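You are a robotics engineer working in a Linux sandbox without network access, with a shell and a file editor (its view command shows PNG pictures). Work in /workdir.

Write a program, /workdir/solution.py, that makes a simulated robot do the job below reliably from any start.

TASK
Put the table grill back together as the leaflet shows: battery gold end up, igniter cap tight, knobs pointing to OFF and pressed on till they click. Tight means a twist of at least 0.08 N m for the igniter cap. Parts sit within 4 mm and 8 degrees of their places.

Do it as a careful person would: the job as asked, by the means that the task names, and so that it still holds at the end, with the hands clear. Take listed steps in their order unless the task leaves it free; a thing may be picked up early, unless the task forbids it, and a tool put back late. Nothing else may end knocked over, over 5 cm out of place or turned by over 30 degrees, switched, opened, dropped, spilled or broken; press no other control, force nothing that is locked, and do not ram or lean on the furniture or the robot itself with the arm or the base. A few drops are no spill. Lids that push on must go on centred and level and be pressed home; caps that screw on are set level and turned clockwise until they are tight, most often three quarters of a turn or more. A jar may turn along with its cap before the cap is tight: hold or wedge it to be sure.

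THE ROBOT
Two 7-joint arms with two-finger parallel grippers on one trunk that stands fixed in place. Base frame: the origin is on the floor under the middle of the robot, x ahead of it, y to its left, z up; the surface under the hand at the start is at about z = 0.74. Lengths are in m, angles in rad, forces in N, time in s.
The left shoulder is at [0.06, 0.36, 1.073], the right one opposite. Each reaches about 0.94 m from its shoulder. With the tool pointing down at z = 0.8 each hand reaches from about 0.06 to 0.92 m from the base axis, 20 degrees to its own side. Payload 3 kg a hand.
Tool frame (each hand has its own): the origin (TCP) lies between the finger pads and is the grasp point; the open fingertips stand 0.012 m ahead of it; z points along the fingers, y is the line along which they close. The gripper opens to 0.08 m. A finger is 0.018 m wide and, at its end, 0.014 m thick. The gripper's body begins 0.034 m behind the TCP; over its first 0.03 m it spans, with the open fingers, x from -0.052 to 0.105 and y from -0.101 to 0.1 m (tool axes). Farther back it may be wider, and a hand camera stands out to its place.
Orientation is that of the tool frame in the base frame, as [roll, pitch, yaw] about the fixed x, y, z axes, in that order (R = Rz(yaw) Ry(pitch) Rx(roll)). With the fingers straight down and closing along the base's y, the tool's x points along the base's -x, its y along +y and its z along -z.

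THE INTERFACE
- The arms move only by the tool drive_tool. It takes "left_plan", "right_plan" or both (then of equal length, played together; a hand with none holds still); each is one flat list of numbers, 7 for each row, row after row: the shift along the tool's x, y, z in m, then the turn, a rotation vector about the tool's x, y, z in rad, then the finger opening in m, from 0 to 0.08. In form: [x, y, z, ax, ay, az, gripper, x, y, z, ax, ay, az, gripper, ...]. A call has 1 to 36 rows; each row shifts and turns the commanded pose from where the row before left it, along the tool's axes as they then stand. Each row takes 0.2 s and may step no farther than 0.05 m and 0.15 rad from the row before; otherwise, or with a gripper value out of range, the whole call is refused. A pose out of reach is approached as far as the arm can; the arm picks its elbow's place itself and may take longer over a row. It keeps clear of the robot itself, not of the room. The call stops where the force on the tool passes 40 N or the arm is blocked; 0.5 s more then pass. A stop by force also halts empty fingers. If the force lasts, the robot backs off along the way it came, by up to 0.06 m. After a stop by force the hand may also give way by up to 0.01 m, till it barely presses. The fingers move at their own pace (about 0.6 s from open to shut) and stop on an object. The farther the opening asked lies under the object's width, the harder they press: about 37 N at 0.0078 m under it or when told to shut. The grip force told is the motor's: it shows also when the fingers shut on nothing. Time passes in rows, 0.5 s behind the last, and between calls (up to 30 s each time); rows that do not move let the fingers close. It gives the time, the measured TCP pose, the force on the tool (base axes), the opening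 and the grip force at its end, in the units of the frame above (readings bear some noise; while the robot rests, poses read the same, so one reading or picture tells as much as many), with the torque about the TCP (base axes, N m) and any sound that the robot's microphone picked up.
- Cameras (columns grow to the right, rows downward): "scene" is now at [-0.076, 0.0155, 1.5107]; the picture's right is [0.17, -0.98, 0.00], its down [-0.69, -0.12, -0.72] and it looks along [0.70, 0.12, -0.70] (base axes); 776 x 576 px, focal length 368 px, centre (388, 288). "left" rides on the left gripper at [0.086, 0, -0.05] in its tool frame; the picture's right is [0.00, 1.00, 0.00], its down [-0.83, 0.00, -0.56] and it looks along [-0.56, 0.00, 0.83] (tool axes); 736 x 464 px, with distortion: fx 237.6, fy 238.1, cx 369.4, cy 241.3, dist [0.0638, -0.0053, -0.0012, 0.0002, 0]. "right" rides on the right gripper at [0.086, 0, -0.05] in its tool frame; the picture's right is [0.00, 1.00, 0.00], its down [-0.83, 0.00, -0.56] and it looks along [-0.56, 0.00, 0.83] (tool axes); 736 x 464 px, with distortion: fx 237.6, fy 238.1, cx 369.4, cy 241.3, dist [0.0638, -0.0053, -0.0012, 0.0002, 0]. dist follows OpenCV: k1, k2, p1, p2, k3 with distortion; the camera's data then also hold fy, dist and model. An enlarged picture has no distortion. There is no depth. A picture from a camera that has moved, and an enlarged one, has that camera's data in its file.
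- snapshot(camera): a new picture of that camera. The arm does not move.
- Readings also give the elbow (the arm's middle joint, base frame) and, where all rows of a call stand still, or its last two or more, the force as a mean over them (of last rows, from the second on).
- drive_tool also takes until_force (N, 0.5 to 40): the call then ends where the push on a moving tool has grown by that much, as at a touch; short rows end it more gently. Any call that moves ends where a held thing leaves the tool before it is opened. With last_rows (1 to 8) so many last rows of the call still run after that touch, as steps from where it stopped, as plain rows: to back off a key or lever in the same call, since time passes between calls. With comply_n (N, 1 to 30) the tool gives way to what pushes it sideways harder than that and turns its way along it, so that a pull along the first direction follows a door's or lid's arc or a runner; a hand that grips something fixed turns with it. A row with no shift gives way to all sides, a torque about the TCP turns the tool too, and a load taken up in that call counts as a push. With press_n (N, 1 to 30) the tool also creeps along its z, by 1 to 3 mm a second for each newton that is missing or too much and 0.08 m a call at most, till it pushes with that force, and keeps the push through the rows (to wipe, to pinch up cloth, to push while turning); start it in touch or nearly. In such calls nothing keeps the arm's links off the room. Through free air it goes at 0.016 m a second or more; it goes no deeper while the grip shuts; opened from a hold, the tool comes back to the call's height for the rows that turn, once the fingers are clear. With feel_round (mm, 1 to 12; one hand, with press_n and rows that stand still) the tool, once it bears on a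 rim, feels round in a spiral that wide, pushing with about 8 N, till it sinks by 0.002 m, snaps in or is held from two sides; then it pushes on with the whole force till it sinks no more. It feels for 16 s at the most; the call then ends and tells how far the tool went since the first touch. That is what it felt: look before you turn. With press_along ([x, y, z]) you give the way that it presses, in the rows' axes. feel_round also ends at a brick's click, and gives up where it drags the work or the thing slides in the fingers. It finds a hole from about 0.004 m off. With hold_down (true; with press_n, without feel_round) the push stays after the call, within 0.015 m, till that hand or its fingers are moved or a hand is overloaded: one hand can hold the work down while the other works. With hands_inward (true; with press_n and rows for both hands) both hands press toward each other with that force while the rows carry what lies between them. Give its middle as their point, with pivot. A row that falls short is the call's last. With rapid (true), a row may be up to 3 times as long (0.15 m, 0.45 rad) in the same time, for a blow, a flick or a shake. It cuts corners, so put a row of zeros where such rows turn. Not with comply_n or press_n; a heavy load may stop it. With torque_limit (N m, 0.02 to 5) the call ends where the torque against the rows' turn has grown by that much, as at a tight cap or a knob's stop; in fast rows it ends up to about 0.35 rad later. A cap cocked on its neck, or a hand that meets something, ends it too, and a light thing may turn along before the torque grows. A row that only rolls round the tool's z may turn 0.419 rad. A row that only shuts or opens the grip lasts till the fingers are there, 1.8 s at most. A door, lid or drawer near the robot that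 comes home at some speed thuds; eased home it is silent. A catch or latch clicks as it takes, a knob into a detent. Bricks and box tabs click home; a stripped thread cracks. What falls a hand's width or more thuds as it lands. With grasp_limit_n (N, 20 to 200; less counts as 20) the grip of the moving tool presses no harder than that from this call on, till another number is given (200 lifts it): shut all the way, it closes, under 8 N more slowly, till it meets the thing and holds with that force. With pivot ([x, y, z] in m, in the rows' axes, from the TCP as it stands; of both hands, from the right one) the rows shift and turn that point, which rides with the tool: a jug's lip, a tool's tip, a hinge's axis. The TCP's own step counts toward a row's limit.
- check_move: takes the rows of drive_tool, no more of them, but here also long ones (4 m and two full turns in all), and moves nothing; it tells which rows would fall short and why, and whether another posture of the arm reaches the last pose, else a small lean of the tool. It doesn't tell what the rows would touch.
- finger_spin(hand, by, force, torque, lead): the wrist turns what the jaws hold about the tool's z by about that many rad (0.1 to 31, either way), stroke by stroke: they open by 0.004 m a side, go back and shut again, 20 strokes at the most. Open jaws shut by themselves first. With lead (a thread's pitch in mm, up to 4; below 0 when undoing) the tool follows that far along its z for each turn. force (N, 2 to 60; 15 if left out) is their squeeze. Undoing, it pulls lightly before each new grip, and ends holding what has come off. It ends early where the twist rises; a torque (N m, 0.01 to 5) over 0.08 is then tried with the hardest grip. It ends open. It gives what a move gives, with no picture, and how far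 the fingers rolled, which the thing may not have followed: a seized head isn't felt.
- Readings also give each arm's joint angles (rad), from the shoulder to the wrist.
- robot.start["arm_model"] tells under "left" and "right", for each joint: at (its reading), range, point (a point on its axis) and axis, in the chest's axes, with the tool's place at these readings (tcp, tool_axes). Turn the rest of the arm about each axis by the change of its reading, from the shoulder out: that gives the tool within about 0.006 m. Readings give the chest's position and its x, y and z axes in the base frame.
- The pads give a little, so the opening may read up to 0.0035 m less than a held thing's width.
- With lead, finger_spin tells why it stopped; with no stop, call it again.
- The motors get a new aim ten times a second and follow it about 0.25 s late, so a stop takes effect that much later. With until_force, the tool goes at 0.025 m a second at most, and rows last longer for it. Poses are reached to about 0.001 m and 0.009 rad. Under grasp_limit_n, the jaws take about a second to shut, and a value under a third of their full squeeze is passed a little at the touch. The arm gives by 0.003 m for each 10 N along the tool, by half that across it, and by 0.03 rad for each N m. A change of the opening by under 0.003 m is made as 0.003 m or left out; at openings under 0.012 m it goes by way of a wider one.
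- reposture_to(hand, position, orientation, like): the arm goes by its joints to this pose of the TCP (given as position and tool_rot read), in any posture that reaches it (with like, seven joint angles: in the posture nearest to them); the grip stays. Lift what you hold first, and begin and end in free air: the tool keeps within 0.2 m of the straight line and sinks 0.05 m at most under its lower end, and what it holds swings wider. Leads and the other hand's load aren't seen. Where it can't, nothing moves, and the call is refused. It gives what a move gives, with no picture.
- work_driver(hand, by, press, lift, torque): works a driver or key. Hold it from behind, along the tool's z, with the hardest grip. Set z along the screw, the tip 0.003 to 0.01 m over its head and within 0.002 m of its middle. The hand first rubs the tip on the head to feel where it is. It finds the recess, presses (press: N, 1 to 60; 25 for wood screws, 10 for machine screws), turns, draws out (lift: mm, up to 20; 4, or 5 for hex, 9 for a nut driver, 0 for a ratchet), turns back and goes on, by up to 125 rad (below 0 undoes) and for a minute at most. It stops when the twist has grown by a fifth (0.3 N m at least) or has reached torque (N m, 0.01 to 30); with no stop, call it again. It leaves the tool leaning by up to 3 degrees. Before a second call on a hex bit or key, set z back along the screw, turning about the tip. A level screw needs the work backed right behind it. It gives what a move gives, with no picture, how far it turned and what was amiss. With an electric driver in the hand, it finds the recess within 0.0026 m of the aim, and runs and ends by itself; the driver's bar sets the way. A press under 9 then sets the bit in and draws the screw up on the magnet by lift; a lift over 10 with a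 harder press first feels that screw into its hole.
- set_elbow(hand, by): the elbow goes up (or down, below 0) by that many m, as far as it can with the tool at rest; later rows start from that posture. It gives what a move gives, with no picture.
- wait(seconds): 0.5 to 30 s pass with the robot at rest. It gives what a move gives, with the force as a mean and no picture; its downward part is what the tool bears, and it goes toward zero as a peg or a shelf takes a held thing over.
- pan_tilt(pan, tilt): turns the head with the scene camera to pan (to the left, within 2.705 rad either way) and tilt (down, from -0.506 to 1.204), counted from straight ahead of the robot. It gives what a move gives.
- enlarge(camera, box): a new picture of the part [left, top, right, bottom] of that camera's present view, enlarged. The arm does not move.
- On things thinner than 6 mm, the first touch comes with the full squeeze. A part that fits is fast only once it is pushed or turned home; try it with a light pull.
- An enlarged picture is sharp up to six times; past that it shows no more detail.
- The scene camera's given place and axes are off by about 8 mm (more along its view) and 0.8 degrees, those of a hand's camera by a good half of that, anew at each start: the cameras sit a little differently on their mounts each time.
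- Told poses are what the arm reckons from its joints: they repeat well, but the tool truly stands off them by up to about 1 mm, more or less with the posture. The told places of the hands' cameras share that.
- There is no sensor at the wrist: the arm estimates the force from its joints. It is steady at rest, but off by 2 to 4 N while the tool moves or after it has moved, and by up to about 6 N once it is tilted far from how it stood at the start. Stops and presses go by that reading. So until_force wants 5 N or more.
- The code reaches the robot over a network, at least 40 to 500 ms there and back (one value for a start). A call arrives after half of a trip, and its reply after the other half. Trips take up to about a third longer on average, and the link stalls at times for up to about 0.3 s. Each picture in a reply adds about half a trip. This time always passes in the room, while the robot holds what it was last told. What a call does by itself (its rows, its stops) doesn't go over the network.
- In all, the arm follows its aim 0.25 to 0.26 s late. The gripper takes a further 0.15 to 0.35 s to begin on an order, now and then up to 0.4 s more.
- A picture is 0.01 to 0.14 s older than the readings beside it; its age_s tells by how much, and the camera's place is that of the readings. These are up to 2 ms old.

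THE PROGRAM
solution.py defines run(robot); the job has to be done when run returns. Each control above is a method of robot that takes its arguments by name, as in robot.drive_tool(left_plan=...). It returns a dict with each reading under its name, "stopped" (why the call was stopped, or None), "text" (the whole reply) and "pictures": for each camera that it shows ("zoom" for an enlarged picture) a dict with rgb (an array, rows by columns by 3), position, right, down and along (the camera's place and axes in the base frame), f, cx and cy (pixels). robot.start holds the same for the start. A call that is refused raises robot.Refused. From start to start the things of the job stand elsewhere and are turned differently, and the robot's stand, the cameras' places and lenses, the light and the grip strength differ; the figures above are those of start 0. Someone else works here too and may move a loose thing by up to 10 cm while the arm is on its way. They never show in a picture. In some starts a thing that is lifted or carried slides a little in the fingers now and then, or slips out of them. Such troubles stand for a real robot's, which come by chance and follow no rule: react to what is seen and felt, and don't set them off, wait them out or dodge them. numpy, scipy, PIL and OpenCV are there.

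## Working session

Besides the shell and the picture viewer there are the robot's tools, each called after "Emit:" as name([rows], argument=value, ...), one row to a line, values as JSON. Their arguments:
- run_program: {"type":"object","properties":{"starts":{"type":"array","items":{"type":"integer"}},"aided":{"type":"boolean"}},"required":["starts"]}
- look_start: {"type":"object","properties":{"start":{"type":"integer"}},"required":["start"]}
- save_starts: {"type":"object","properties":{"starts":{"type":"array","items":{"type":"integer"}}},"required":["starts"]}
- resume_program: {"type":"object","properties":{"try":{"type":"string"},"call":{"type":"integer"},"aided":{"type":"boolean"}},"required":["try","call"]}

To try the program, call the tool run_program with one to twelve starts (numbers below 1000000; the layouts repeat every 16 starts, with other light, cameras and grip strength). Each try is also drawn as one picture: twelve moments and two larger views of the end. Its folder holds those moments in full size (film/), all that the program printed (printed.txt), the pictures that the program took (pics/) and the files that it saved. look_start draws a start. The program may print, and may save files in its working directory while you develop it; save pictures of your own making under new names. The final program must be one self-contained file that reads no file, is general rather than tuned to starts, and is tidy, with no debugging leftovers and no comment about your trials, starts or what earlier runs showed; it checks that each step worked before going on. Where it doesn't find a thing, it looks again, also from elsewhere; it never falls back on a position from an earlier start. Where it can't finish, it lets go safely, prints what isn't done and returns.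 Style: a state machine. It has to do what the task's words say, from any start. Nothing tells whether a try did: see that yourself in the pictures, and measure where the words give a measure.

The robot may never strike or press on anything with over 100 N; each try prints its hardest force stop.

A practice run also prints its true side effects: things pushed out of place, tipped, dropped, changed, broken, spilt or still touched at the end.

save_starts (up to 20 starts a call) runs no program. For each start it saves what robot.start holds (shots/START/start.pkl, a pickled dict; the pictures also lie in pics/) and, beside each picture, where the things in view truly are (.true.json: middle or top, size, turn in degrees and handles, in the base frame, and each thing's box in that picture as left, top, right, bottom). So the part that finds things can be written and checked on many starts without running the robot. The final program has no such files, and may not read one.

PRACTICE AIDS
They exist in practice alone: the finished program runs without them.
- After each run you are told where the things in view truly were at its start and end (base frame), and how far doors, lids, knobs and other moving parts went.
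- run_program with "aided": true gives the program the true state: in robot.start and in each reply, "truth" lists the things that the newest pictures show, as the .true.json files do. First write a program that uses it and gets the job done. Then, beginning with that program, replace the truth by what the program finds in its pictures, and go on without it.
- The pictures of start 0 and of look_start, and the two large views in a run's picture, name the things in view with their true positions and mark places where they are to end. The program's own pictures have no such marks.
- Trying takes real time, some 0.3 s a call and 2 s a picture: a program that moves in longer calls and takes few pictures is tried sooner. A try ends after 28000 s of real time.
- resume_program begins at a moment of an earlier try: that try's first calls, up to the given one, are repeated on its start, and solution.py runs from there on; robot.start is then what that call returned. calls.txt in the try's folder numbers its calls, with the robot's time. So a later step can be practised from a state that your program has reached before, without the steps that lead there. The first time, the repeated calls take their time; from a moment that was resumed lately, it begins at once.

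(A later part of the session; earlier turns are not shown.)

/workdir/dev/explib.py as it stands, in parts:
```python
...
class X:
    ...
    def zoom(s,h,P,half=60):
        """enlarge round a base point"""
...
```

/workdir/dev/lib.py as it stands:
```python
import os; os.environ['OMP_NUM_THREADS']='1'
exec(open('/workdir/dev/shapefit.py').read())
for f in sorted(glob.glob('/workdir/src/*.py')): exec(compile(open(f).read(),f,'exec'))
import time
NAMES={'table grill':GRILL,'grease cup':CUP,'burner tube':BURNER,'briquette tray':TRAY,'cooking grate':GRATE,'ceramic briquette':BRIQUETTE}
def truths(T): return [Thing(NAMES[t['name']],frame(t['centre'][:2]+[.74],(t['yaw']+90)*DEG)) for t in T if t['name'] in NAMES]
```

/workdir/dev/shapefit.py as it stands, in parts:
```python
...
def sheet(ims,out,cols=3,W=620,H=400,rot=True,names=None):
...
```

View /workdir/pics/t.png

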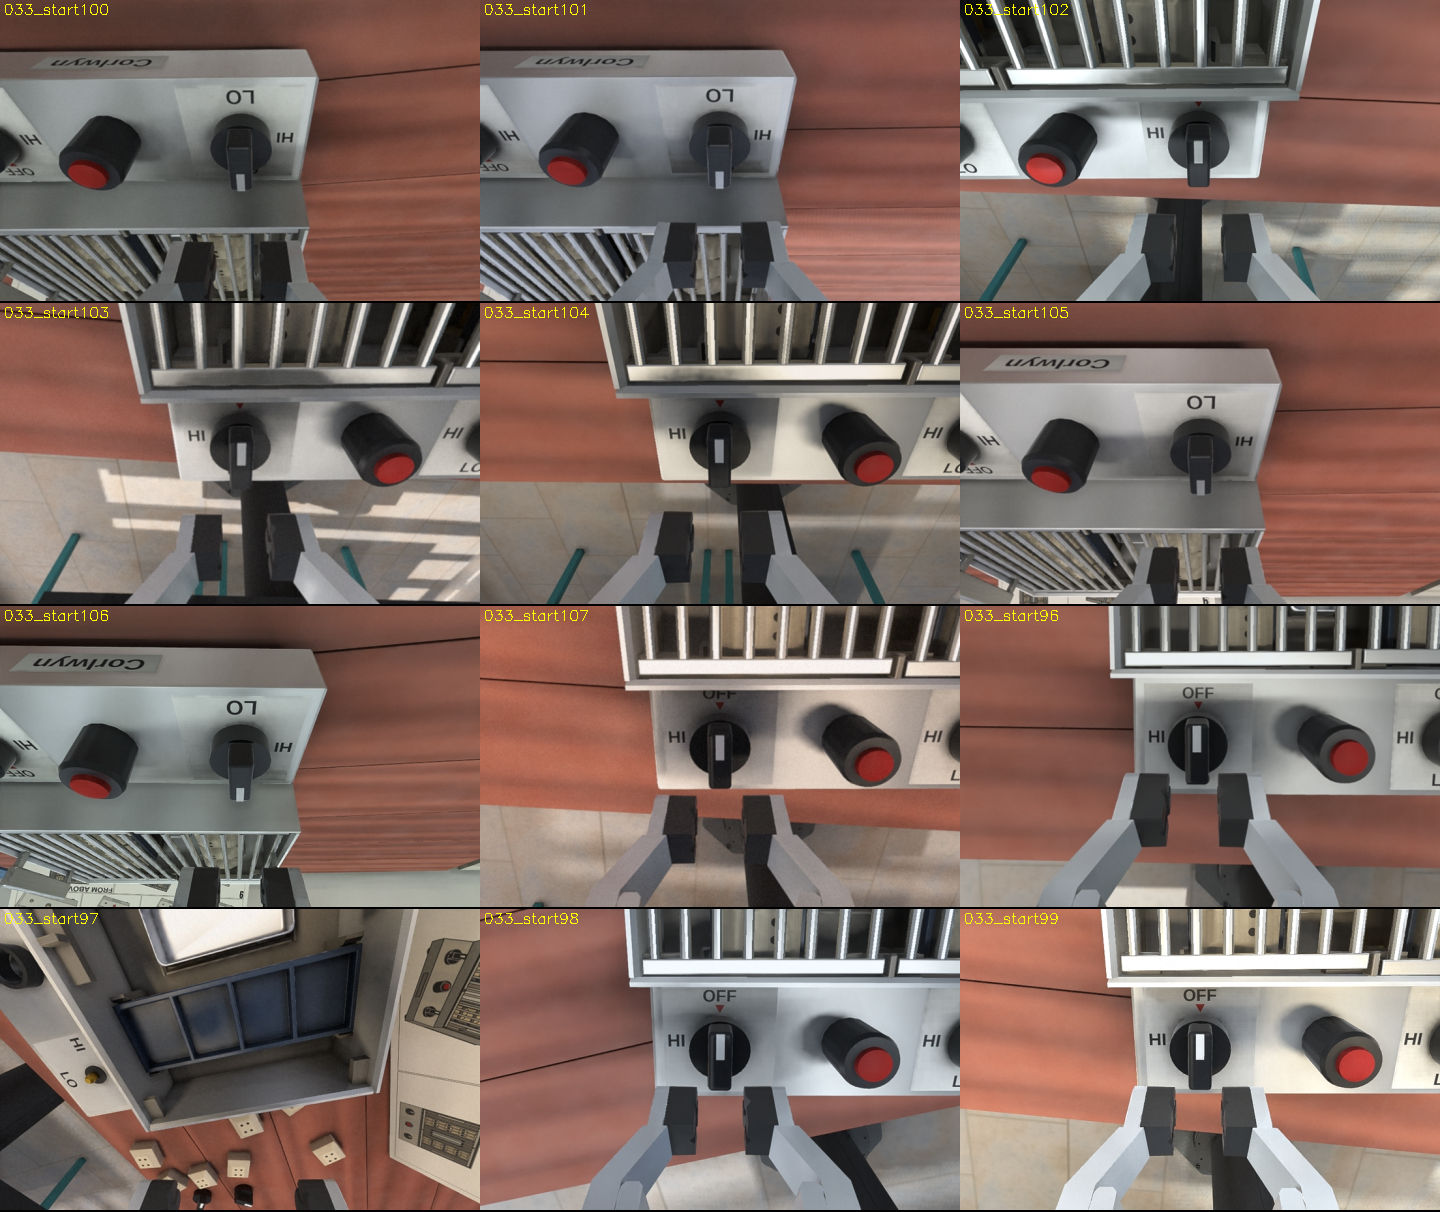

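Emit:
run_program(starts=[108,109,111,112,113,114,115,116,117,118,119,126])

```text
start 108: the program ran to its end; ended at 1650 s after 613 calls; force stops 0; side effects: none; picture: runs/034_start108/film.png
truly, at the start (base frame, m): table grill middle [0.759, 0.132, 0.788], turned -102.0 degrees; grease cup middle [0.886, -0.22, 0.751], turned -87.0 degrees; burner tube middle [0.673, 0.441, 0.75], turned -88.0 degrees; briquette tray middle [0.848, 0.481, 0.746], turned -92.0 degrees; cooking grate middle [0.636, 0.343, 0.757], turned -88.0 degrees; ceramic briquette middle [0.632, -0.069, 0.752], turned -96.0 degrees; ceramic briquette middle [0.691, -0.055, 0.752], turned -82.0 degrees; ceramic briquette middle [0.761, -0.054, 0.752], turned -73.0 degrees; ceramic briquette middle [0.825, -0.059, 0.752], turned -71.0 degrees; burner tube middle [0.633, 0.484, 0.75], turned -82.0 degrees; briquette tray middle [0.767, 0.612, 0.746], turned -79.0 degrees; cooking grate middle [0.823, 0.359, 0.757], turned -80.0 degrees; ceramic briquette middle [0.622, -0.138, 0.752], turned -86.0 degrees; ceramic briquette middle [0.702, -0.133, 0.752], turned -51.0 degrees; ceramic briquette middle [0.76, -0.113, 0.752], turned -88.0 degrees; ceramic briquette middle [0.904, -0.085, 0.752], turned -115.0 degrees
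truly, at the end (base frame, m): table grill middle [0.758, 0.131, 0.788], turned -101.0 degrees; grease cup middle [0.795, 0.124, 0.779], turned -101.0 degrees; burner tube middle [0.807, 0.179, 0.781], turned -101.0 degrees; briquette tray middle [0.784, 0.069, 0.801], turned -101.0 degrees; cooking grate middle [0.786, 0.068, 0.845], turned -101.0 degrees; ceramic briquette middle [0.865, 0.169, 0.811], turned -101.0 degrees; ceramic briquette middle [0.765, 0.072, 0.811], turned -101.0 degrees; ceramic briquette middle [0.751, 0.19, 0.811], turned 79.0 degrees; ceramic briquette middle [0.727, 0.08, 0.811], turned -101.0 degrees; burner tube middle [0.784, 0.069, 0.781], turned -101.0 degrees; briquette tray middle [0.807, 0.18, 0.801], turned -101.0 degrees; cooking grate middle [0.807, 0.18, 0.845], turned 79.0 degrees; ceramic briquette middle [0.839, 0.058, 0.811], turned -101.0 degrees; ceramic briquette middle [0.802, 0.066, 0.811], turned -101.0 degrees; ceramic briquette middle [0.825, 0.176, 0.811], turned -101.0 degrees; ceramic briquette middle [0.787, 0.184, 0.811], turned 79.0 degrees
approach: the briquette is no longer where it was
The grill is put together.

start 109: the program ran to its end; ended at 1298 s after 612 calls; force stops 0; side effects: none; picture: runs/034_start109/film.png
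truly, at the start (base frame, m): table grill middle [0.784, 0.116, 0.788], turned -72.0 degrees; grease cup middle [0.937, -0.235, 0.751], turned -107.0 degrees; burner tube middle [0.658, 0.438, 0.75], turned -77.0 degrees; briquette tray middle [0.849, 0.468, 0.746], turned -86.0 degrees; cooking grate middle [0.668, 0.328, 0.757], turned -85.0 degrees; ceramic briquette middle [0.638, -0.074, 0.752], turned -80.0 degrees; ceramic briquette middle [0.709, -0.09, 0.752], turned -91.0 degrees; ceramic briquette middle [0.795, -0.077, 0.752], turned -82.0 degrees; ceramic briquette middle [0.894, -0.076, 0.752], turned -58.0 degrees; burner tube middle [0.674, 0.493, 0.75], turned -86.0 degrees; briquette tray middle [0.837, 0.584, 0.746], turned -108.0 degrees; cooking grate middle [0.851, 0.35, 0.757], turned -95.0 degrees; ceramic briquette middle [0.633, -0.158, 0.752], turned -85.0 degrees; ceramic briquette middle [0.729, -0.149, 0.752], turned -87.0 degrees; ceramic briquette middle [0.802, -0.146, 0.752], turned -78.0 degrees; ceramic briquette middle [0.886, -0.163, 0.752], turned -70.0 degrees
truly, at the end (base frame, m): table grill middle [0.783, 0.116, 0.788], turned -72.0 degrees; grease cup middle [0.819, 0.128, 0.779], turned 108.0 degrees; burner tube middle [0.802, 0.182, 0.781], turned -72.0 degrees; briquette tray middle [0.801, 0.182, 0.801], turned -72.0 degrees; cooking grate middle [0.837, 0.073, 0.845], turned -72.0 degrees; ceramic briquette middle [0.855, 0.079, 0.811], turned -72.0 degrees; ceramic briquette middle [0.819, 0.188, 0.811], turned -72.0 degrees; ceramic briquette middle [0.748, 0.165, 0.811], turned 108.0 degrees; ceramic briquette middle [0.782, 0.176, 0.811], turned 108.0 degrees; burner tube middle [0.836, 0.073, 0.781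], turned -72.0 degrees; briquette tray middle [0.836, 0.073, 0.801], turned -72.0 degrees; cooking grate middle [0.801, 0.181, 0.845], turned 108.0 degrees; ceramic briquette middle [0.892, 0.091, 0.811], turned -72.0 degrees; ceramic briquette middle [0.857, 0.202, 0.811], turned -72.0 degrees; ceramic briquette middle [0.78, 0.055, 0.811], turned -72.0 degrees; ceramic briquette middle [0.817, 0.067, 0.811], turned -72.0 degrees
aim: the tray cannot be put in as it is held now
The grill is put together.

start 111: the program ran to its end; ended at 1105 s after 523 calls; force stops 0; side effects: none; picture: runs/034_start111/film.png
truly, at the start (base frame, m): table grill middle [0.709, 0.092, 0.788], turned -89.0 degrees; grease cup middle [0.807, -0.272, 0.751], turned -84.0 degrees; burner tube middle [0.701, 0.417, 0.75], turned -109.0 degrees; briquette tray middle [0.88, 0.418, 0.746], turned -85.0 degrees; cooking grate middle [0.675, 0.308, 0.757], turned -86.0 degrees; ceramic briquette middle [0.595, -0.099, 0.752], turned -92.0 degrees; ceramic briquette middle [0.679, -0.078, 0.752], turned -70.0 degrees; ceramic briquette middle [0.751, -0.092, 0.752], turned -106.0 degrees; ceramic briquette middle [0.873, -0.085, 0.752], turned -57.0 degrees; burner tube middle [0.685, 0.487, 0.75], turned -85.0 degrees; briquette tray middle [0.824, 0.565, 0.746], turned -104.0 degrees; cooking grate middle [0.87, 0.29, 0.757], turned -87.0 degrees; ceramic briquette middle [0.623, -0.162, 0.752], turned -93.0 degrees; ceramic briquette middle [0.687, -0.168, 0.752], turned -83.0 degrees; ceramic briquette middle [0.752, -0.175, 0.752], turned -116.0 degrees; ceramic briquette middle [0.819, -0.152, 0.752], turned -113.0 degrees
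truly, at the end (base frame, m): table grill middle [0.709, 0.092, 0.788], turned -89.0 degrees; grease cup middle [0.748, 0.092, 0.779], turned -89.0 degrees; burner tube middle [0.746, 0.149, 0.781], turned -89.0 degrees; briquette tray middle [0.748, 0.036, 0.801], turned -89.0 degrees; cooking grate middle [0.746, 0.149, 0.845], turned 91.0 degrees; ceramic briquette middle [0.688, 0.148, 0.811], turned 91.0 degrees; ceramic briquette middle [0.726, 0.148, 0.811], turned 91.0 degrees; ceramic briquette middle [0.728, 0.036, 0.811], turned -89.0 degrees; ceramic briquette middle [0.764, 0.149, 0.811], turned 91.0 degrees; burner tube middle [0.748, 0.036, 0.781], turned -89.0 degrees; briquette tray middle [0.745, 0.149, 0.801], turned -89.0 degrees; cooking grate middle [0.747, 0.036, 0.845], turned -89.0 degrees; ceramic briquette middle [0.802, 0.149, 0.811], turned 91.0 degrees; ceramic briquette middle [0.806, 0.037, 0.811], turned -89.0 degrees; ceramic briquette middle [0.767, 0.036, 0.811], turned -89.0 degrees; ceramic briquette middle [0.691, 0.035, 0.811], turned 90.0 degrees
approach: the burner is no longer where it was
The grill is put together.

start 112: the program ran to its end; ended at 1272 s after 601 calls; force stops 0; side effects: none; picture: runs/034_start112/film.png
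truly, at the start (base frame, m): table grill middle [0.749, 0.182, 0.788], turned -85.0 degrees; grease cup middle [0.914, -0.157, 0.751], turned -71.0 degrees; burner tube middle [0.612, 0.481, 0.75], turned -87.0 degrees; briquette tray middle [0.814, 0.496, 0.746], turned -74.0 degrees; cooking grate middle [0.627, 0.375, 0.757], turned -95.0 degrees; ceramic briquette middle [0.601, -0.051, 0.752], turned -91.0 degrees; ceramic briquette middle [0.576, 0.077, 0.752], turned -79.0 degrees; ceramic briquette middle [0.738, 0.001, 0.752], turned -84.0 degrees; ceramic briquette middle [0.812, -0.026, 0.752], turned -52.0 degrees; burner tube middle [0.627, 0.536, 0.75], turned -86.0 degrees; briquette tray middle [0.73, 0.621, 0.746], turned -64.0 degrees; cooking grate middle [0.857, 0.379, 0.757], turned -85.0 degrees; ceramic briquette middle [0.671, -0.016, 0.752], turned -91.0 degrees; ceramic briquette middle [0.682, -0.113, 0.752], turned -83.0 degrees; ceramic briquette middle [0.751, -0.09, 0.752], turned -76.0 degrees; ceramic briquette middle [0.809, -0.123, 0.752], turned -91.0 degrees
truly, at the end (base frame, m): table grill middle [0.749, 0.182, 0.788], turned -85.0 degrees; grease cup middle [0.787, 0.184, 0.779], turned -85.0 degrees; burner tube middle [0.782, 0.241, 0.781], turned -85.0 degrees; briquette tray middle [0.791, 0.128, 0.801], turned -85.0 degrees; cooking grate middle [0.792, 0.128, 0.845], turned -85.0 degrees; ceramic briquette middle [0.849, 0.132, 0.811], turned -86.0 degrees; ceramic briquette middle [0.837, 0.246, 0.811], turned -85.0 degrees; ceramic briquette middle [0.799, 0.243, 0.811], turned -85.0 degrees; ceramic briquette middle [0.771, 0.126, 0.811], turned -85.0 degrees; burner tube middle [0.792, 0.129, 0.781],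 turned -85.0 degrees; briquette tray middle [0.781, 0.241, 0.801], turned 95.0 degrees; cooking grate middle [0.78, 0.241, 0.845], turned 95.0 degrees; ceramic briquette middle [0.762, 0.24, 0.811], turned 95.0 degrees; ceramic briquette middle [0.811, 0.129, 0.811], turned -85.0 degrees; ceramic briquette middle [0.723, 0.236, 0.811], turned 95.0 degrees; ceramic briquette middle [0.735, 0.123, 0.811], turned -85.0 degrees
approach: the tray is no longer where it was
grasp: the briquette has not come along
The grill is put together.

start 113: the program ran to its end; ended at 1411 s after 567 calls; force stops 0; side effects: none; picture: runs/034_start113/film.png
truly, at the start (base frame, m): table grill middle [0.738, 0.197, 0.788], turned -93.0 degrees; grease cup middle [0.814, -0.166, 0.751], turned -83.0 degrees; burner tube middle [0.598, 0.492, 0.75], turned -87.0 degrees; briquette tray middle [0.828, 0.533, 0.746], turned -78.0 degrees; cooking grate middle [0.61, 0.404, 0.757], turned -81.0 degrees; ceramic briquette middle [0.592, -0.024, 0.752], turned -98.0 degrees; ceramic briquette middle [0.683, -0.018, 0.752], turned -96.0 degrees; ceramic briquette middle [0.749, 0.003, 0.752], turned -81.0 degrees; ceramic briquette middle [0.807, 0.028, 0.752], turned -59.0 degrees; burner tube middle [0.684, 0.605, 0.75], turned -100.0 degrees; briquette tray middle [0.861, 0.638, 0.746], turned -80.0 degrees; cooking grate middle [0.824, 0.416, 0.757], turned -82.0 degrees; ceramic briquette middle [0.599, -0.094, 0.752], turned -65.0 degrees; ceramic briquette middle [0.655, -0.092, 0.752], turned -83.0 degrees; ceramic briquette middle [0.716, -0.08, 0.752], turned -108.0 degrees; ceramic briquette middle [0.85, -0.081, 0.752], turned -66.0 degrees
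truly, at the end (base frame, m): table grill middle [0.737, 0.197, 0.788], turned -93.0 degrees; grease cup middle [0.775, 0.195, 0.779], turned 87.0 degrees; burner tube middle [0.777, 0.252, 0.781], turned -92.0 degrees; briquette tray middle [0.777, 0.252, 0.801], turned -93.0 degrees; cooking grate middle [0.773, 0.138, 0.845], turned -93.0 degrees; ceramic briquette middle [0.719, 0.255, 0.811], turned -93.0 degrees; ceramic briquette middle [0.79, 0.137, 0.811], turned -93.0 degrees; ceramic briquette middle [0.758, 0.253, 0.811], turned 87.0 degrees; ceramic briquette middle [0.795, 0.252, 0.811], turned -93.0 degrees; burner tube middle [0.772, 0.138, 0.781], turned -92.0 degrees; briquette tray middle [0.772, 0.138, 0.801], turned -93.0 degrees; cooking grate middle [0.779, 0.253, 0.845], turned 87.0 degrees; ceramic briquette middle [0.713, 0.141, 0.811], turned 88.0 degrees; ceramic briquette middle [0.834, 0.25, 0.811], turned 87.0 degrees; ceramic briquette middle [0.828, 0.136, 0.811], turned -93.0 degrees; ceramic briquette middle [0.752, 0.14, 0.811], turned -92.0 degrees
The grill is put together.

start 114: the program ran to its end; ended at 1508 s after 589 calls; force stops 0; side effects: none; picture: runs/034_start114/film.png
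truly, at the start (base frame, m): table grill middle [0.766, 0.048, 0.788], turned -109.0 degrees; grease cup middle [0.854, -0.342, 0.751], turned -87.0 degrees; burner tube middle [0.738, 0.383, 0.75], turned -101.0 degrees; briquette tray middle [0.922, 0.371, 0.746], turned -93.0 degrees; cooking grate middle [0.707, 0.293, 0.757], turned -95.0 degrees; ceramic briquette middle [0.598, -0.117, 0.752], turned -95.0 degrees; ceramic briquette middle [0.699, -0.134, 0.752], turned -101.0 degrees; ceramic briquette middle [0.778, -0.151, 0.752], turned -91.0 degrees; ceramic briquette middle [0.829, -0.161, 0.752], turned -98.0 degrees; burner tube middle [0.739, 0.444, 0.75], turned -92.0 degrees; briquette tray middle [0.814, 0.537, 0.746], turned -66.0 degrees; cooking grate middle [0.93, 0.252, 0.757], turned -92.0 degrees; ceramic briquette middle [0.624, -0.192, 0.752], turned -76.0 degrees; ceramic briquette middle [0.692, -0.223, 0.752], turned -98.0 degrees; ceramic briquette middle [0.762, -0.207, 0.752], turned -94.0 degrees; ceramic briquette middle [0.862, -0.242, 0.752], turned -60.0 degrees
truly, at the end (base frame, m): table grill middle [0.766, 0.048, 0.788], turned -108.0 degrees; grease cup middle [0.802, 0.036, 0.779], turned -108.0 degrees; burner tube middle [0.82, 0.09, 0.781], turned -108.0 degrees; briquette tray middle [0.819, 0.09, 0.801], turned -108.0 degrees; cooking grate middle [0.821, 0.09, 0.845], turned 71.0 degrees; ceramic briquette middle [0.875, 0.072, 0.811], turned -109.0 degrees; ceramic briquette middle [0.767, -0.012, 0.811], turned -109.0 degrees; ceramic briquette middle [0.801, 0.097, 0.811], turned -108.0 degrees; ceramic briquette middle [0.764, 0.108, 0.811], turned -108.0 degrees; burner tube middle [0.783, -0.017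, 0.781], turned -108.0 degrees; briquette tray middle [0.784, -0.018, 0.801], turned -109.0 degrees; cooking grate middle [0.785, -0.019, 0.845], turned -109.0 degrees; ceramic briquette middle [0.838, -0.036, 0.811], turned 70.0 degrees; ceramic briquette middle [0.802, -0.024, 0.811], turned -109.0 degrees; ceramic briquette middle [0.73, 0.0, 0.811], turned 72.0 degrees; ceramic briquette middle [0.838, 0.085, 0.811], turned 72.0 degrees
The grease cup is not in its seat yet.
The grill is put together.

start 115: the program ran to its end; ended at 1970 s after 751 calls; force stops 1, the hardest at 97 N; side effects: none; picture: runs/034_start115/film.png
truly, at the start (base frame, m): table grill middle [0.743, 0.15, 0.788], turned -82.0 degrees; grease cup middle [0.897, -0.217, 0.751], turned -91.0 degrees; burner tube middle [0.645, 0.463, 0.75], turned -87.0 degrees; briquette tray middle [0.822, 0.48, 0.746], turned -86.0 degrees; cooking grate middle [0.635, 0.369, 0.757], turned -92.0 degrees; ceramic briquette middle [0.593, -0.034, 0.752], turned -98.0 degrees; ceramic briquette middle [0.693, -0.041, 0.752], turned -82.0 degrees; ceramic briquette middle [0.752, -0.033, 0.752], turned -60.0 degrees; ceramic briquette middle [0.825, -0.022, 0.752], turned -100.0 degrees; burner tube middle [0.619, 0.518, 0.75], turned -89.0 degrees; briquette tray middle [0.715, 0.609, 0.746], turned -60.0 degrees; cooking grate middle [0.869, 0.372, 0.757], turned -88.0 degrees; ceramic briquette middle [0.623, -0.141, 0.752], turned -98.0 degrees; ceramic briquette middle [0.685, -0.142, 0.752], turned -95.0 degrees; ceramic briquette middle [0.748, -0.101, 0.752], turned -92.0 degrees; ceramic briquette middle [0.829, -0.105, 0.752], turned -96.0 degrees
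truly, at the end (base frame, m): table grill middle [0.743, 0.15, 0.788], turned -81.0 degrees; grease cup middle [0.781, 0.156, 0.779], turned 98.0 degrees; burner tube middle [0.788, 0.1, 0.781], turned -81.0 degrees; briquette tray middle [0.772, 0.212, 0.801], turned -81.0 degrees; cooking grate middle [0.789, 0.099, 0.845], turned -82.0 degrees; ceramic briquette middle [0.806, 0.102, 0.811], turned -81.0 degrees; ceramic briquette middle [0.77, 0.097, 0.811], turned -81.0 degrees; ceramic briquette middle [0.753, 0.209, 0.811], turned -81.0 degrees; ceramic briquette middle [0.791, 0.215, 0.811], turned -81.0 degrees; burner tube middle [0.772, 0.211, 0.781], turned -82.0 degrees; briquette tray middle [0.788, 0.1, 0.801], turned -81.0 degrees; cooking grate middle [0.773, 0.212, 0.845], turned 98.0 degrees; ceramic briquette middle [0.845, 0.108, 0.811], turned -80.0 degrees; ceramic briquette middle [0.829, 0.22, 0.811], turned -83.0 degrees; ceramic briquette middle [0.716, 0.203, 0.811], turned 99.0 degrees; ceramic briquette middle [0.731, 0.091, 0.811], turned -81.0 degrees
carry: the burner has not arrived
approach: the burner is no longer where it was
approach: the burner is no longer where it was
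approach: the burner is no longer where it was
approach: the burner is no longer where it was
approach: the burner is no longer where it was
approach: the burner is no longer where it was
approach: the burner is no longer where it was
approach: the burner is no longer where it was
grasp: the burner is not between the fingers
approach: the burner is no longer where it was
approach: the burner is no longer where it was
The grill is put together.

start 116: the program ran to its end; ended at 1189 s after 547 calls; force stops 0; side effects: none; picture: runs/034_start116/film.png
truly, at the start (base frame, m): table grill middle [0.746, 0.041, 0.788], turned -101.0 degrees; grease cup middle [0.758, -0.332, 0.751], turned -105.0 degrees; burner tube middle [0.688, 0.355, 0.75], turned -84.0 degrees; briquette tray middle [0.927, 0.349, 0.746], turned -102.0 degrees; cooking grate middle [0.676, 0.252, 0.757], turned -97.0 degrees; ceramic briquette middle [0.606, -0.119, 0.752], turned -111.0 degrees; ceramic briquette middle [0.677, -0.134, 0.752], turned -83.0 degrees; ceramic briquette middle [0.742, -0.143, 0.752], turned -98.0 degrees; ceramic briquette middle [0.807, -0.171, 0.752], turned -94.0 degrees; burner tube middle [0.712, 0.424, 0.75], turned -95.0 degrees; briquette tray middle [0.818, 0.495, 0.746], turned -120.0 degrees; cooking grate middle [0.914, 0.232, 0.757], turned -92.0 degrees; ceramic briquette middle [0.6, -0.183, 0.752], turned -112.0 degrees; ceramic briquette middle [0.66, -0.214, 0.752], turned -83.0 degrees; ceramic briquette middle [0.72, -0.213, 0.752], turned -100.0 degrees; ceramic briquette middle [0.828, -0.259, 0.752], turned -115.0 degrees
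truly, at the end (base frame, m): table grill middle [0.746, 0.041, 0.788], turned -101.0 degrees; grease cup middle [0.782, 0.035, 0.779], turned -101.0 degrees; burner tube middle [0.794, 0.089, 0.781], turned -101.0 degrees; briquette tray middle [0.771, -0.022, 0.801], turned -101.0 degrees; cooking grate middle [0.772, -0.023, 0.845], turned -101.0 degrees; ceramic briquette middle [0.714, -0.01, 0.811], turned 79.0 degrees; ceramic briquette middle [0.752, -0.017, 0.811], turned 78.0 degrees; ceramic briquette middle [0.735, 0.102, 0.811], turned 79.0 degrees; ceramic briquette middle [0.773, 0.094, 0.811], turned -101.0 degrees; burner tube middle [0.772, -0.021, 0.781], turned -101.0 degrees; briquette tray middle [0.793, 0.09, 0.801], turned -101.0 degrees; cooking grate middle [0.794, 0.09, 0.845], turned 79.0 degrees; ceramic briquette middle [0.811, 0.088, 0.811], turned 79.0 degrees; ceramic briquette middle [0.849, 0.08, 0.811], turned -101.0 degrees; ceramic briquette middle [0.789, -0.025, 0.811], turned -102.0 degrees; ceramic briquette middle [0.827, -0.033, 0.811], turned -102.0 degrees
The grill is put together.

start 117: the program ran to its end; ended at 1365 s after 549 calls; force stops 0; side effects: none; picture: runs/034_start117/film.png
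truly, at the start (base frame, m): table grill middle [0.713, 0.092, 0.788], turned -92.0 degrees; grease cup middle [0.837, -0.267, 0.751], turned -84.0 degrees; burner tube middle [0.684, 0.41, 0.75], turned -79.0 degrees; briquette tray middle [0.913, 0.429, 0.746], turned -97.0 degrees; cooking grate middle [0.667, 0.305, 0.757], turned -98.0 degrees; ceramic briquette middle [0.633, -0.063, 0.752], turned -93.0 degrees; ceramic briquette middle [0.696, -0.068, 0.752], turned -83.0 degrees; ceramic briquette middle [0.751, -0.098, 0.752], turned -97.0 degrees; ceramic briquette middle [0.827, -0.073, 0.752], turned -63.0 degrees; burner tube middle [0.739, 0.483, 0.75], turned -100.0 degrees; briquette tray middle [0.793, 0.564, 0.746], turned -106.0 degrees; cooking grate middle [0.887, 0.315, 0.757], turned -97.0 degrees; ceramic briquette middle [0.613, -0.172, 0.752], turned -71.0 degrees; ceramic briquette middle [0.686, -0.149, 0.752], turned -104.0 degrees; ceramic briquette middle [0.745, -0.165, 0.752], turned -91.0 degrees; ceramic briquette middle [0.827, -0.173, 0.752], turned -103.0 degrees
truly, at the end (base frame, m): table grill middle [0.713, 0.092, 0.788], turned -92.0 degrees; grease cup middle [0.75, 0.091, 0.779], turned -92.0 degrees; burner tube middle [0.749, 0.034, 0.781], turned -92.0 degrees; briquette tray middle [0.748, 0.027, 0.815], turned -93.0 degrees; cooking grate middle [0.667, 0.305, 0.757], turned -98.0 degrees; ceramic briquette middle [0.755, 0.404, 0.752], turned -46.0 degrees; ceramic briquette middle [0.815, -0.257, 0.752], turned -164.0 degrees; ceramic briquette middle [0.724, -0.278, 0.752], turned -105.0 degrees; ceramic briquette middle [0.827, -0.073, 0.752], turned -63.0 degrees; burner tube middle [0.753, 0.147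, 0.781], turned -92.0 degrees; briquette tray middle [0.749, 0.038, 0.805], turned -91.0 degrees; cooking grate middle [0.887, 0.315, 0.757], turned -97.0 degrees; ceramic briquette middle [0.613, -0.172, 0.752], turned -71.0 degrees; ceramic briquette middle [0.686, -0.149, 0.752], turned -104.0 degrees; ceramic briquette middle [0.745, -0.165, 0.752], turned -91.0 degrees; ceramic briquette middle [0.827, -0.173, 0.752], turned -103.0 degrees
grasp: the tray has not come along
carry: the tray has not arrived
The tray is not in its seat yet.
choose: there is no way to move the tray
choose: no tray is in sight
choose: no tray is in sight
Not fitted: tray, tray, briquette, briquette, briquette, briquette, briquette, briquette, briquette, briquette, grate, grate, battery, igniter cap, knob, knob.

start 118: the program ran to its end; ended at 1277 s after 559 calls; force stops 0; side effects: none; picture: runs/034_start118/film.png
truly, at the start (base frame, m): table grill middle [0.787, -0.01, 0.788], turned -90.0 degrees; grease cup middle [0.867, -0.298, 0.751], turned -77.0 degrees; burner tube middle [0.709, 0.356, 0.75], turned -94.0 degrees; briquette tray middle [0.907, 0.348, 0.746], turned -90.0 degrees; cooking grate middle [0.701, 0.213, 0.757], turned -96.0 degrees; ceramic briquette middle [0.659, -0.174, 0.752], turned -95.0 degrees; ceramic briquette middle [0.618, -0.088, 0.752], turned -85.0 degrees; ceramic briquette middle [0.779, -0.175, 0.752], turned -80.0 degrees; ceramic briquette middle [0.897, -0.191, 0.752], turned -56.0 degrees; burner tube middle [0.719, 0.408, 0.75], turned -89.0 degrees; briquette tray middle [0.803, 0.475, 0.746], turned -104.0 degrees; cooking grate middle [0.911, 0.233, 0.757], turned -92.0 degrees; ceramic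 briquette middle [0.609, -0.258, 0.752], turned -84.0 degrees; ceramic briquette middle [0.676, -0.238, 0.752], turned -98.0 degrees; ceramic briquette middle [0.835, -0.196, 0.752], turned -90.0 degrees; ceramic briquette middle [0.761, -0.254, 0.752], turned -102.0 degrees
truly, at the end (base frame, m): table grill middle [0.787, -0.01, 0.788], turned -90.0 degrees; grease cup middle [0.825, -0.01, 0.779], turned -90.0 degrees; burner tube middle [0.825, -0.067, 0.781], turned -90.0 degrees; briquette tray middle [0.824, -0.067, 0.801], turned -90.0 degrees; cooking grate middle [0.825, 0.046, 0.845], turned 90.0 degrees; ceramic briquette middle [0.844, 0.046, 0.811], turned -90.0 degrees; ceramic briquette middle [0.882, 0.046, 0.811], turned -89.0 degrees; ceramic briquette middle [0.767, 0.046, 0.811], turned 90.0 degrees; ceramic briquette middle [0.766, -0.067, 0.811], turned -90.0 degrees; burner tube middle [0.824, 0.046, 0.781], turned -90.0 degrees; briquette tray middle [0.824, 0.046, 0.801], turned -90.0 degrees; cooking grate middle [0.825, -0.068, 0.845], turned -90.0 degrees; ceramic briquette middle [0.881, -0.067, 0.811], turned 90.0 degrees; ceramic briquette middle [0.804, 0.047, 0.811], turned 90.0 degrees; ceramic briquette middle [0.803, -0.067, 0.811], turned 90.0 degrees; ceramic briquette middle [0.842, -0.068, 0.811], turned -90.0 degrees
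grasp: the burner is not between the fingers
grasp: the briquette has not come along
The grill is put together.

start 119: the program ran to its end; ended at 1363 s after 388 calls; force stops 0; side effects: none; picture: runs/034_start119/film.png
truly, at the start (base frame, m): table grill middle [0.709, 0.08, 0.788], turned -86.0 degrees; grease cup middle [0.805, -0.286, 0.751], turned -99.0 degrees; burner tube middle [0.671, 0.412, 0.75], turned -85.0 degrees; briquette tray middle [0.855, 0.411, 0.746], turned -91.0 degrees; cooking grate middle [0.656, 0.302, 0.757], turned -94.0 degrees; ceramic briquette middle [0.617, -0.102, 0.752], turned -77.0 degrees; ceramic briquette middle [0.675, -0.116, 0.752], turned -85.0 degrees; ceramic briquette middle [0.758, -0.091, 0.752], turned -97.0 degrees; ceramic briquette middle [0.849, -0.127, 0.752], turned -102.0 degrees; burner tube middle [0.685, 0.505, 0.75], turned -61.0 degrees; briquette tray middle [0.912, 0.518, 0.746], turned -97.0 degrees; cooking grate middle [0.856, 0.3, 0.757], turned -93.0 degrees; ceramic briquette middle [0.606, -0.164, 0.752], turned -80.0 degrees; ceramic briquette middle [0.682, -0.197, 0.752], turned -73.0 degrees; ceramic briquette middle [0.757, -0.156, 0.752], turned -86.0 degrees; ceramic briquette middle [0.846, -0.208, 0.752], turned -76.0 degrees
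truly, at the end (base frame, m): table grill middle [0.709, 0.08, 0.788], turned -86.0 degrees; grease cup middle [0.743, -0.215, 0.758], turned -128.0 degrees; burner tube middle [0.671, 0.412, 0.75], turned -85.0 degrees; briquette tray middle [0.855, 0.411, 0.746], turned -91.0 degrees; cooking grate middle [0.656, 0.302, 0.757], turned -94.0 degrees; ceramic briquette middle [0.617, -0.102, 0.752], turned -77.0 degrees; ceramic briquette middle [0.675, -0.116, 0.752], turned -85.0 degrees; ceramic briquette middle [0.758, -0.091, 0.752], turned -97.0 degrees; ceramic briquette middle [0.849, -0.127, 0.752], turned -102.0 degrees; burner tube middle [0.685, 0.505, 0.75], turned -61.0 degrees; briquette tray middle [0.912, 0.518, 0.746], turned -97.0 degrees; cooking grate middle [0.856, 0.3, 0.757], turned -93.0 degrees; ceramic briquette middle [0.606, -0.164, 0.752], turned -80.0 degrees; ceramic briquette middle [0.682, -0.197, 0.752], turned -73.0 degrees; ceramic briquette middle [0.757, -0.155, 0.752], turned -85.0 degrees; ceramic briquette middle [0.846, -0.208, 0.752], turned -76.0 degrees
carry: the grease cup has not arrived
approach: the grease cup is no longer where it was
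approach: the grease cup is no longer where it was
approach: the grease cup is no longer where it was
approach: the grease cup is no longer where it was
approach: the grease cup is no longer where it was
approach: the grease cup is no longer where it was
approach: the grease cup is no longer where it was
approach: the grease cup is no longer where it was
approach: the grease cup is no longer where it was
approach: the grease cup is no longer where it was
approach: the grease cup is no longer where it was
approach: the grease cup is no longer where it was
approach: the grease cup is no longer where it was
approach: the grease cup is no longer where it was
approach: the grease cup is no longer where it was
approach: the grease cup is no longer where it was
approach: the grease cup is no longer where it was
approach: the grease cup is no longer where it was
approach: the grease cup is no longer where it was
approach: the grease cup is no longer where it was
approach: the grease cup is no longer where it was
approach: the grease cup is no longer where it was
approach: the grease cup is no longer where it was
approach: the grease cup is no longer where it was
Not fitted: grease cup, burner, burner, tray, tray, briquette, briquette, briquette, briquette, briquette, briquette, briquette, briquette, grate, grate, battery, igniter cap, knob, knob.

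start 126: the program ran to its end; ended at 1464 s after 688 calls; force stops 0; side effects: none; picture: runs/034_start126/film.png
truly, at the start (base frame, m): table grill middle [0.727, 0.216, 0.788], turned -84.0 degrees; grease cup middle [0.821, -0.128, 0.751], turned -89.0 degrees; burner tube middle [0.63, 0.493, 0.75], turned -81.0 degrees; briquette tray middle [0.809, 0.565, 0.746], turned -89.0 degrees; cooking grate middle [0.613, 0.397, 0.757], turned -82.0 degrees; ceramic briquette middle [0.628, 0.044, 0.752], turned -124.0 degrees; ceramic briquette middle [0.698, 0.021, 0.752], turned -68.0 degrees; ceramic briquette middle [0.762, 0.065, 0.752], turned -79.0 degrees; ceramic briquette middle [0.888, 0.07, 0.752], turned -96.0 degrees; burner tube middle [0.599, 0.543, 0.75], turned -87.0 degrees; briquette tray middle [0.734, 0.68, 0.746], turned -90.0 degrees; cooking grate middle [0.853, 0.442, 0.757], turned -68.0 degrees; ceramic briquette middle [0.626, -0.075, 0.752], turned -85.0 degrees; ceramic briquette middle [0.69, -0.041, 0.752], turned -85.0 degrees; ceramic briquette middle [0.835, 0.043, 0.752], turned -85.0 degrees; ceramic briquette middle [0.865, -0.049, 0.752], turned -60.0 degrees
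truly, at the end (base frame, m): table grill middle [0.726, 0.216, 0.788], turned -84.0 degrees; grease cup middle [0.764, 0.22, 0.779], turned 96.0 degrees; burner tube middle [0.757, 0.276, 0.781], turned -84.0 degrees; briquette tray middle [0.771, 0.164, 0.801], turned -84.0 degrees; cooking grate middle [0.758, 0.277, 0.845], turned 96.0 degrees; ceramic briquette middle [0.815, 0.283, 0.811], turned -83.0 degrees; ceramic briquette middle [0.713, 0.157, 0.811], turned -84.0 degrees; ceramic briquette middle [0.79, 0.166, 0.811], turned -83.0 degrees; ceramic briquette middle [0.776, 0.279, 0.811], turned -83.0 degrees; burner tube middle [0.77, 0.164, 0.781], turned -83.0 degrees; briquette tray middle [0.758, 0.277, 0.801], turned -84.0 degrees; cooking grate middle [0.77, 0.163, 0.845], turned -83.0 degrees; ceramic briquette middle [0.828, 0.171, 0.811], turned -85.0 degrees; ceramic briquette middle [0.699, 0.27, 0.811], turned -84.0 degrees; ceramic briquette middle [0.738, 0.275, 0.811], turned -83.0 degrees; ceramic briquette middle [0.752, 0.162, 0.811], turned -84.0 degrees
The grill is put together.
```

```bash
cd /workdir; cat > dev/seq.py <<'E'
"""seq.py RUN a b [cols w]: pictures a..b (their running numbers) of a run"""
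exec(open('/workdir/dev/rl.py').read())
P=sorted(glob.glob('runs/'+sys.argv[1]+'/pics/*zoom.png'),key=lambda f:int(f.split('/')[-1].split('_')[0]))
E=[l.split()[0] for l in open(glob.glob('runs/'+sys.argv[1])[0]+'/calls.txt') if 'enlarge' in l]
idx=[int(x) for x in sys.argv[2].split(',')] if ',' in sys.argv[2] else range(int(sys.argv[2]),min(int(sys.argv[3]),len(P))+1)
c=int(sys.argv[4]) if len(sys.argv)>4 else 4; w=int(sys.argv[5]) if len(sys.argv)>5 else 1560//c
print(len(P),len(E))
sheet([cv2.imread(P[i-1]) for i in idx],'/workdir/pics/t.png',c,w,int(w*.63),rot=False,names=[f'{i} c{E[i-1]}' for i in idx])
E
python3 dev/seq.py 034_start119 16 27
```

```text
209 209
```

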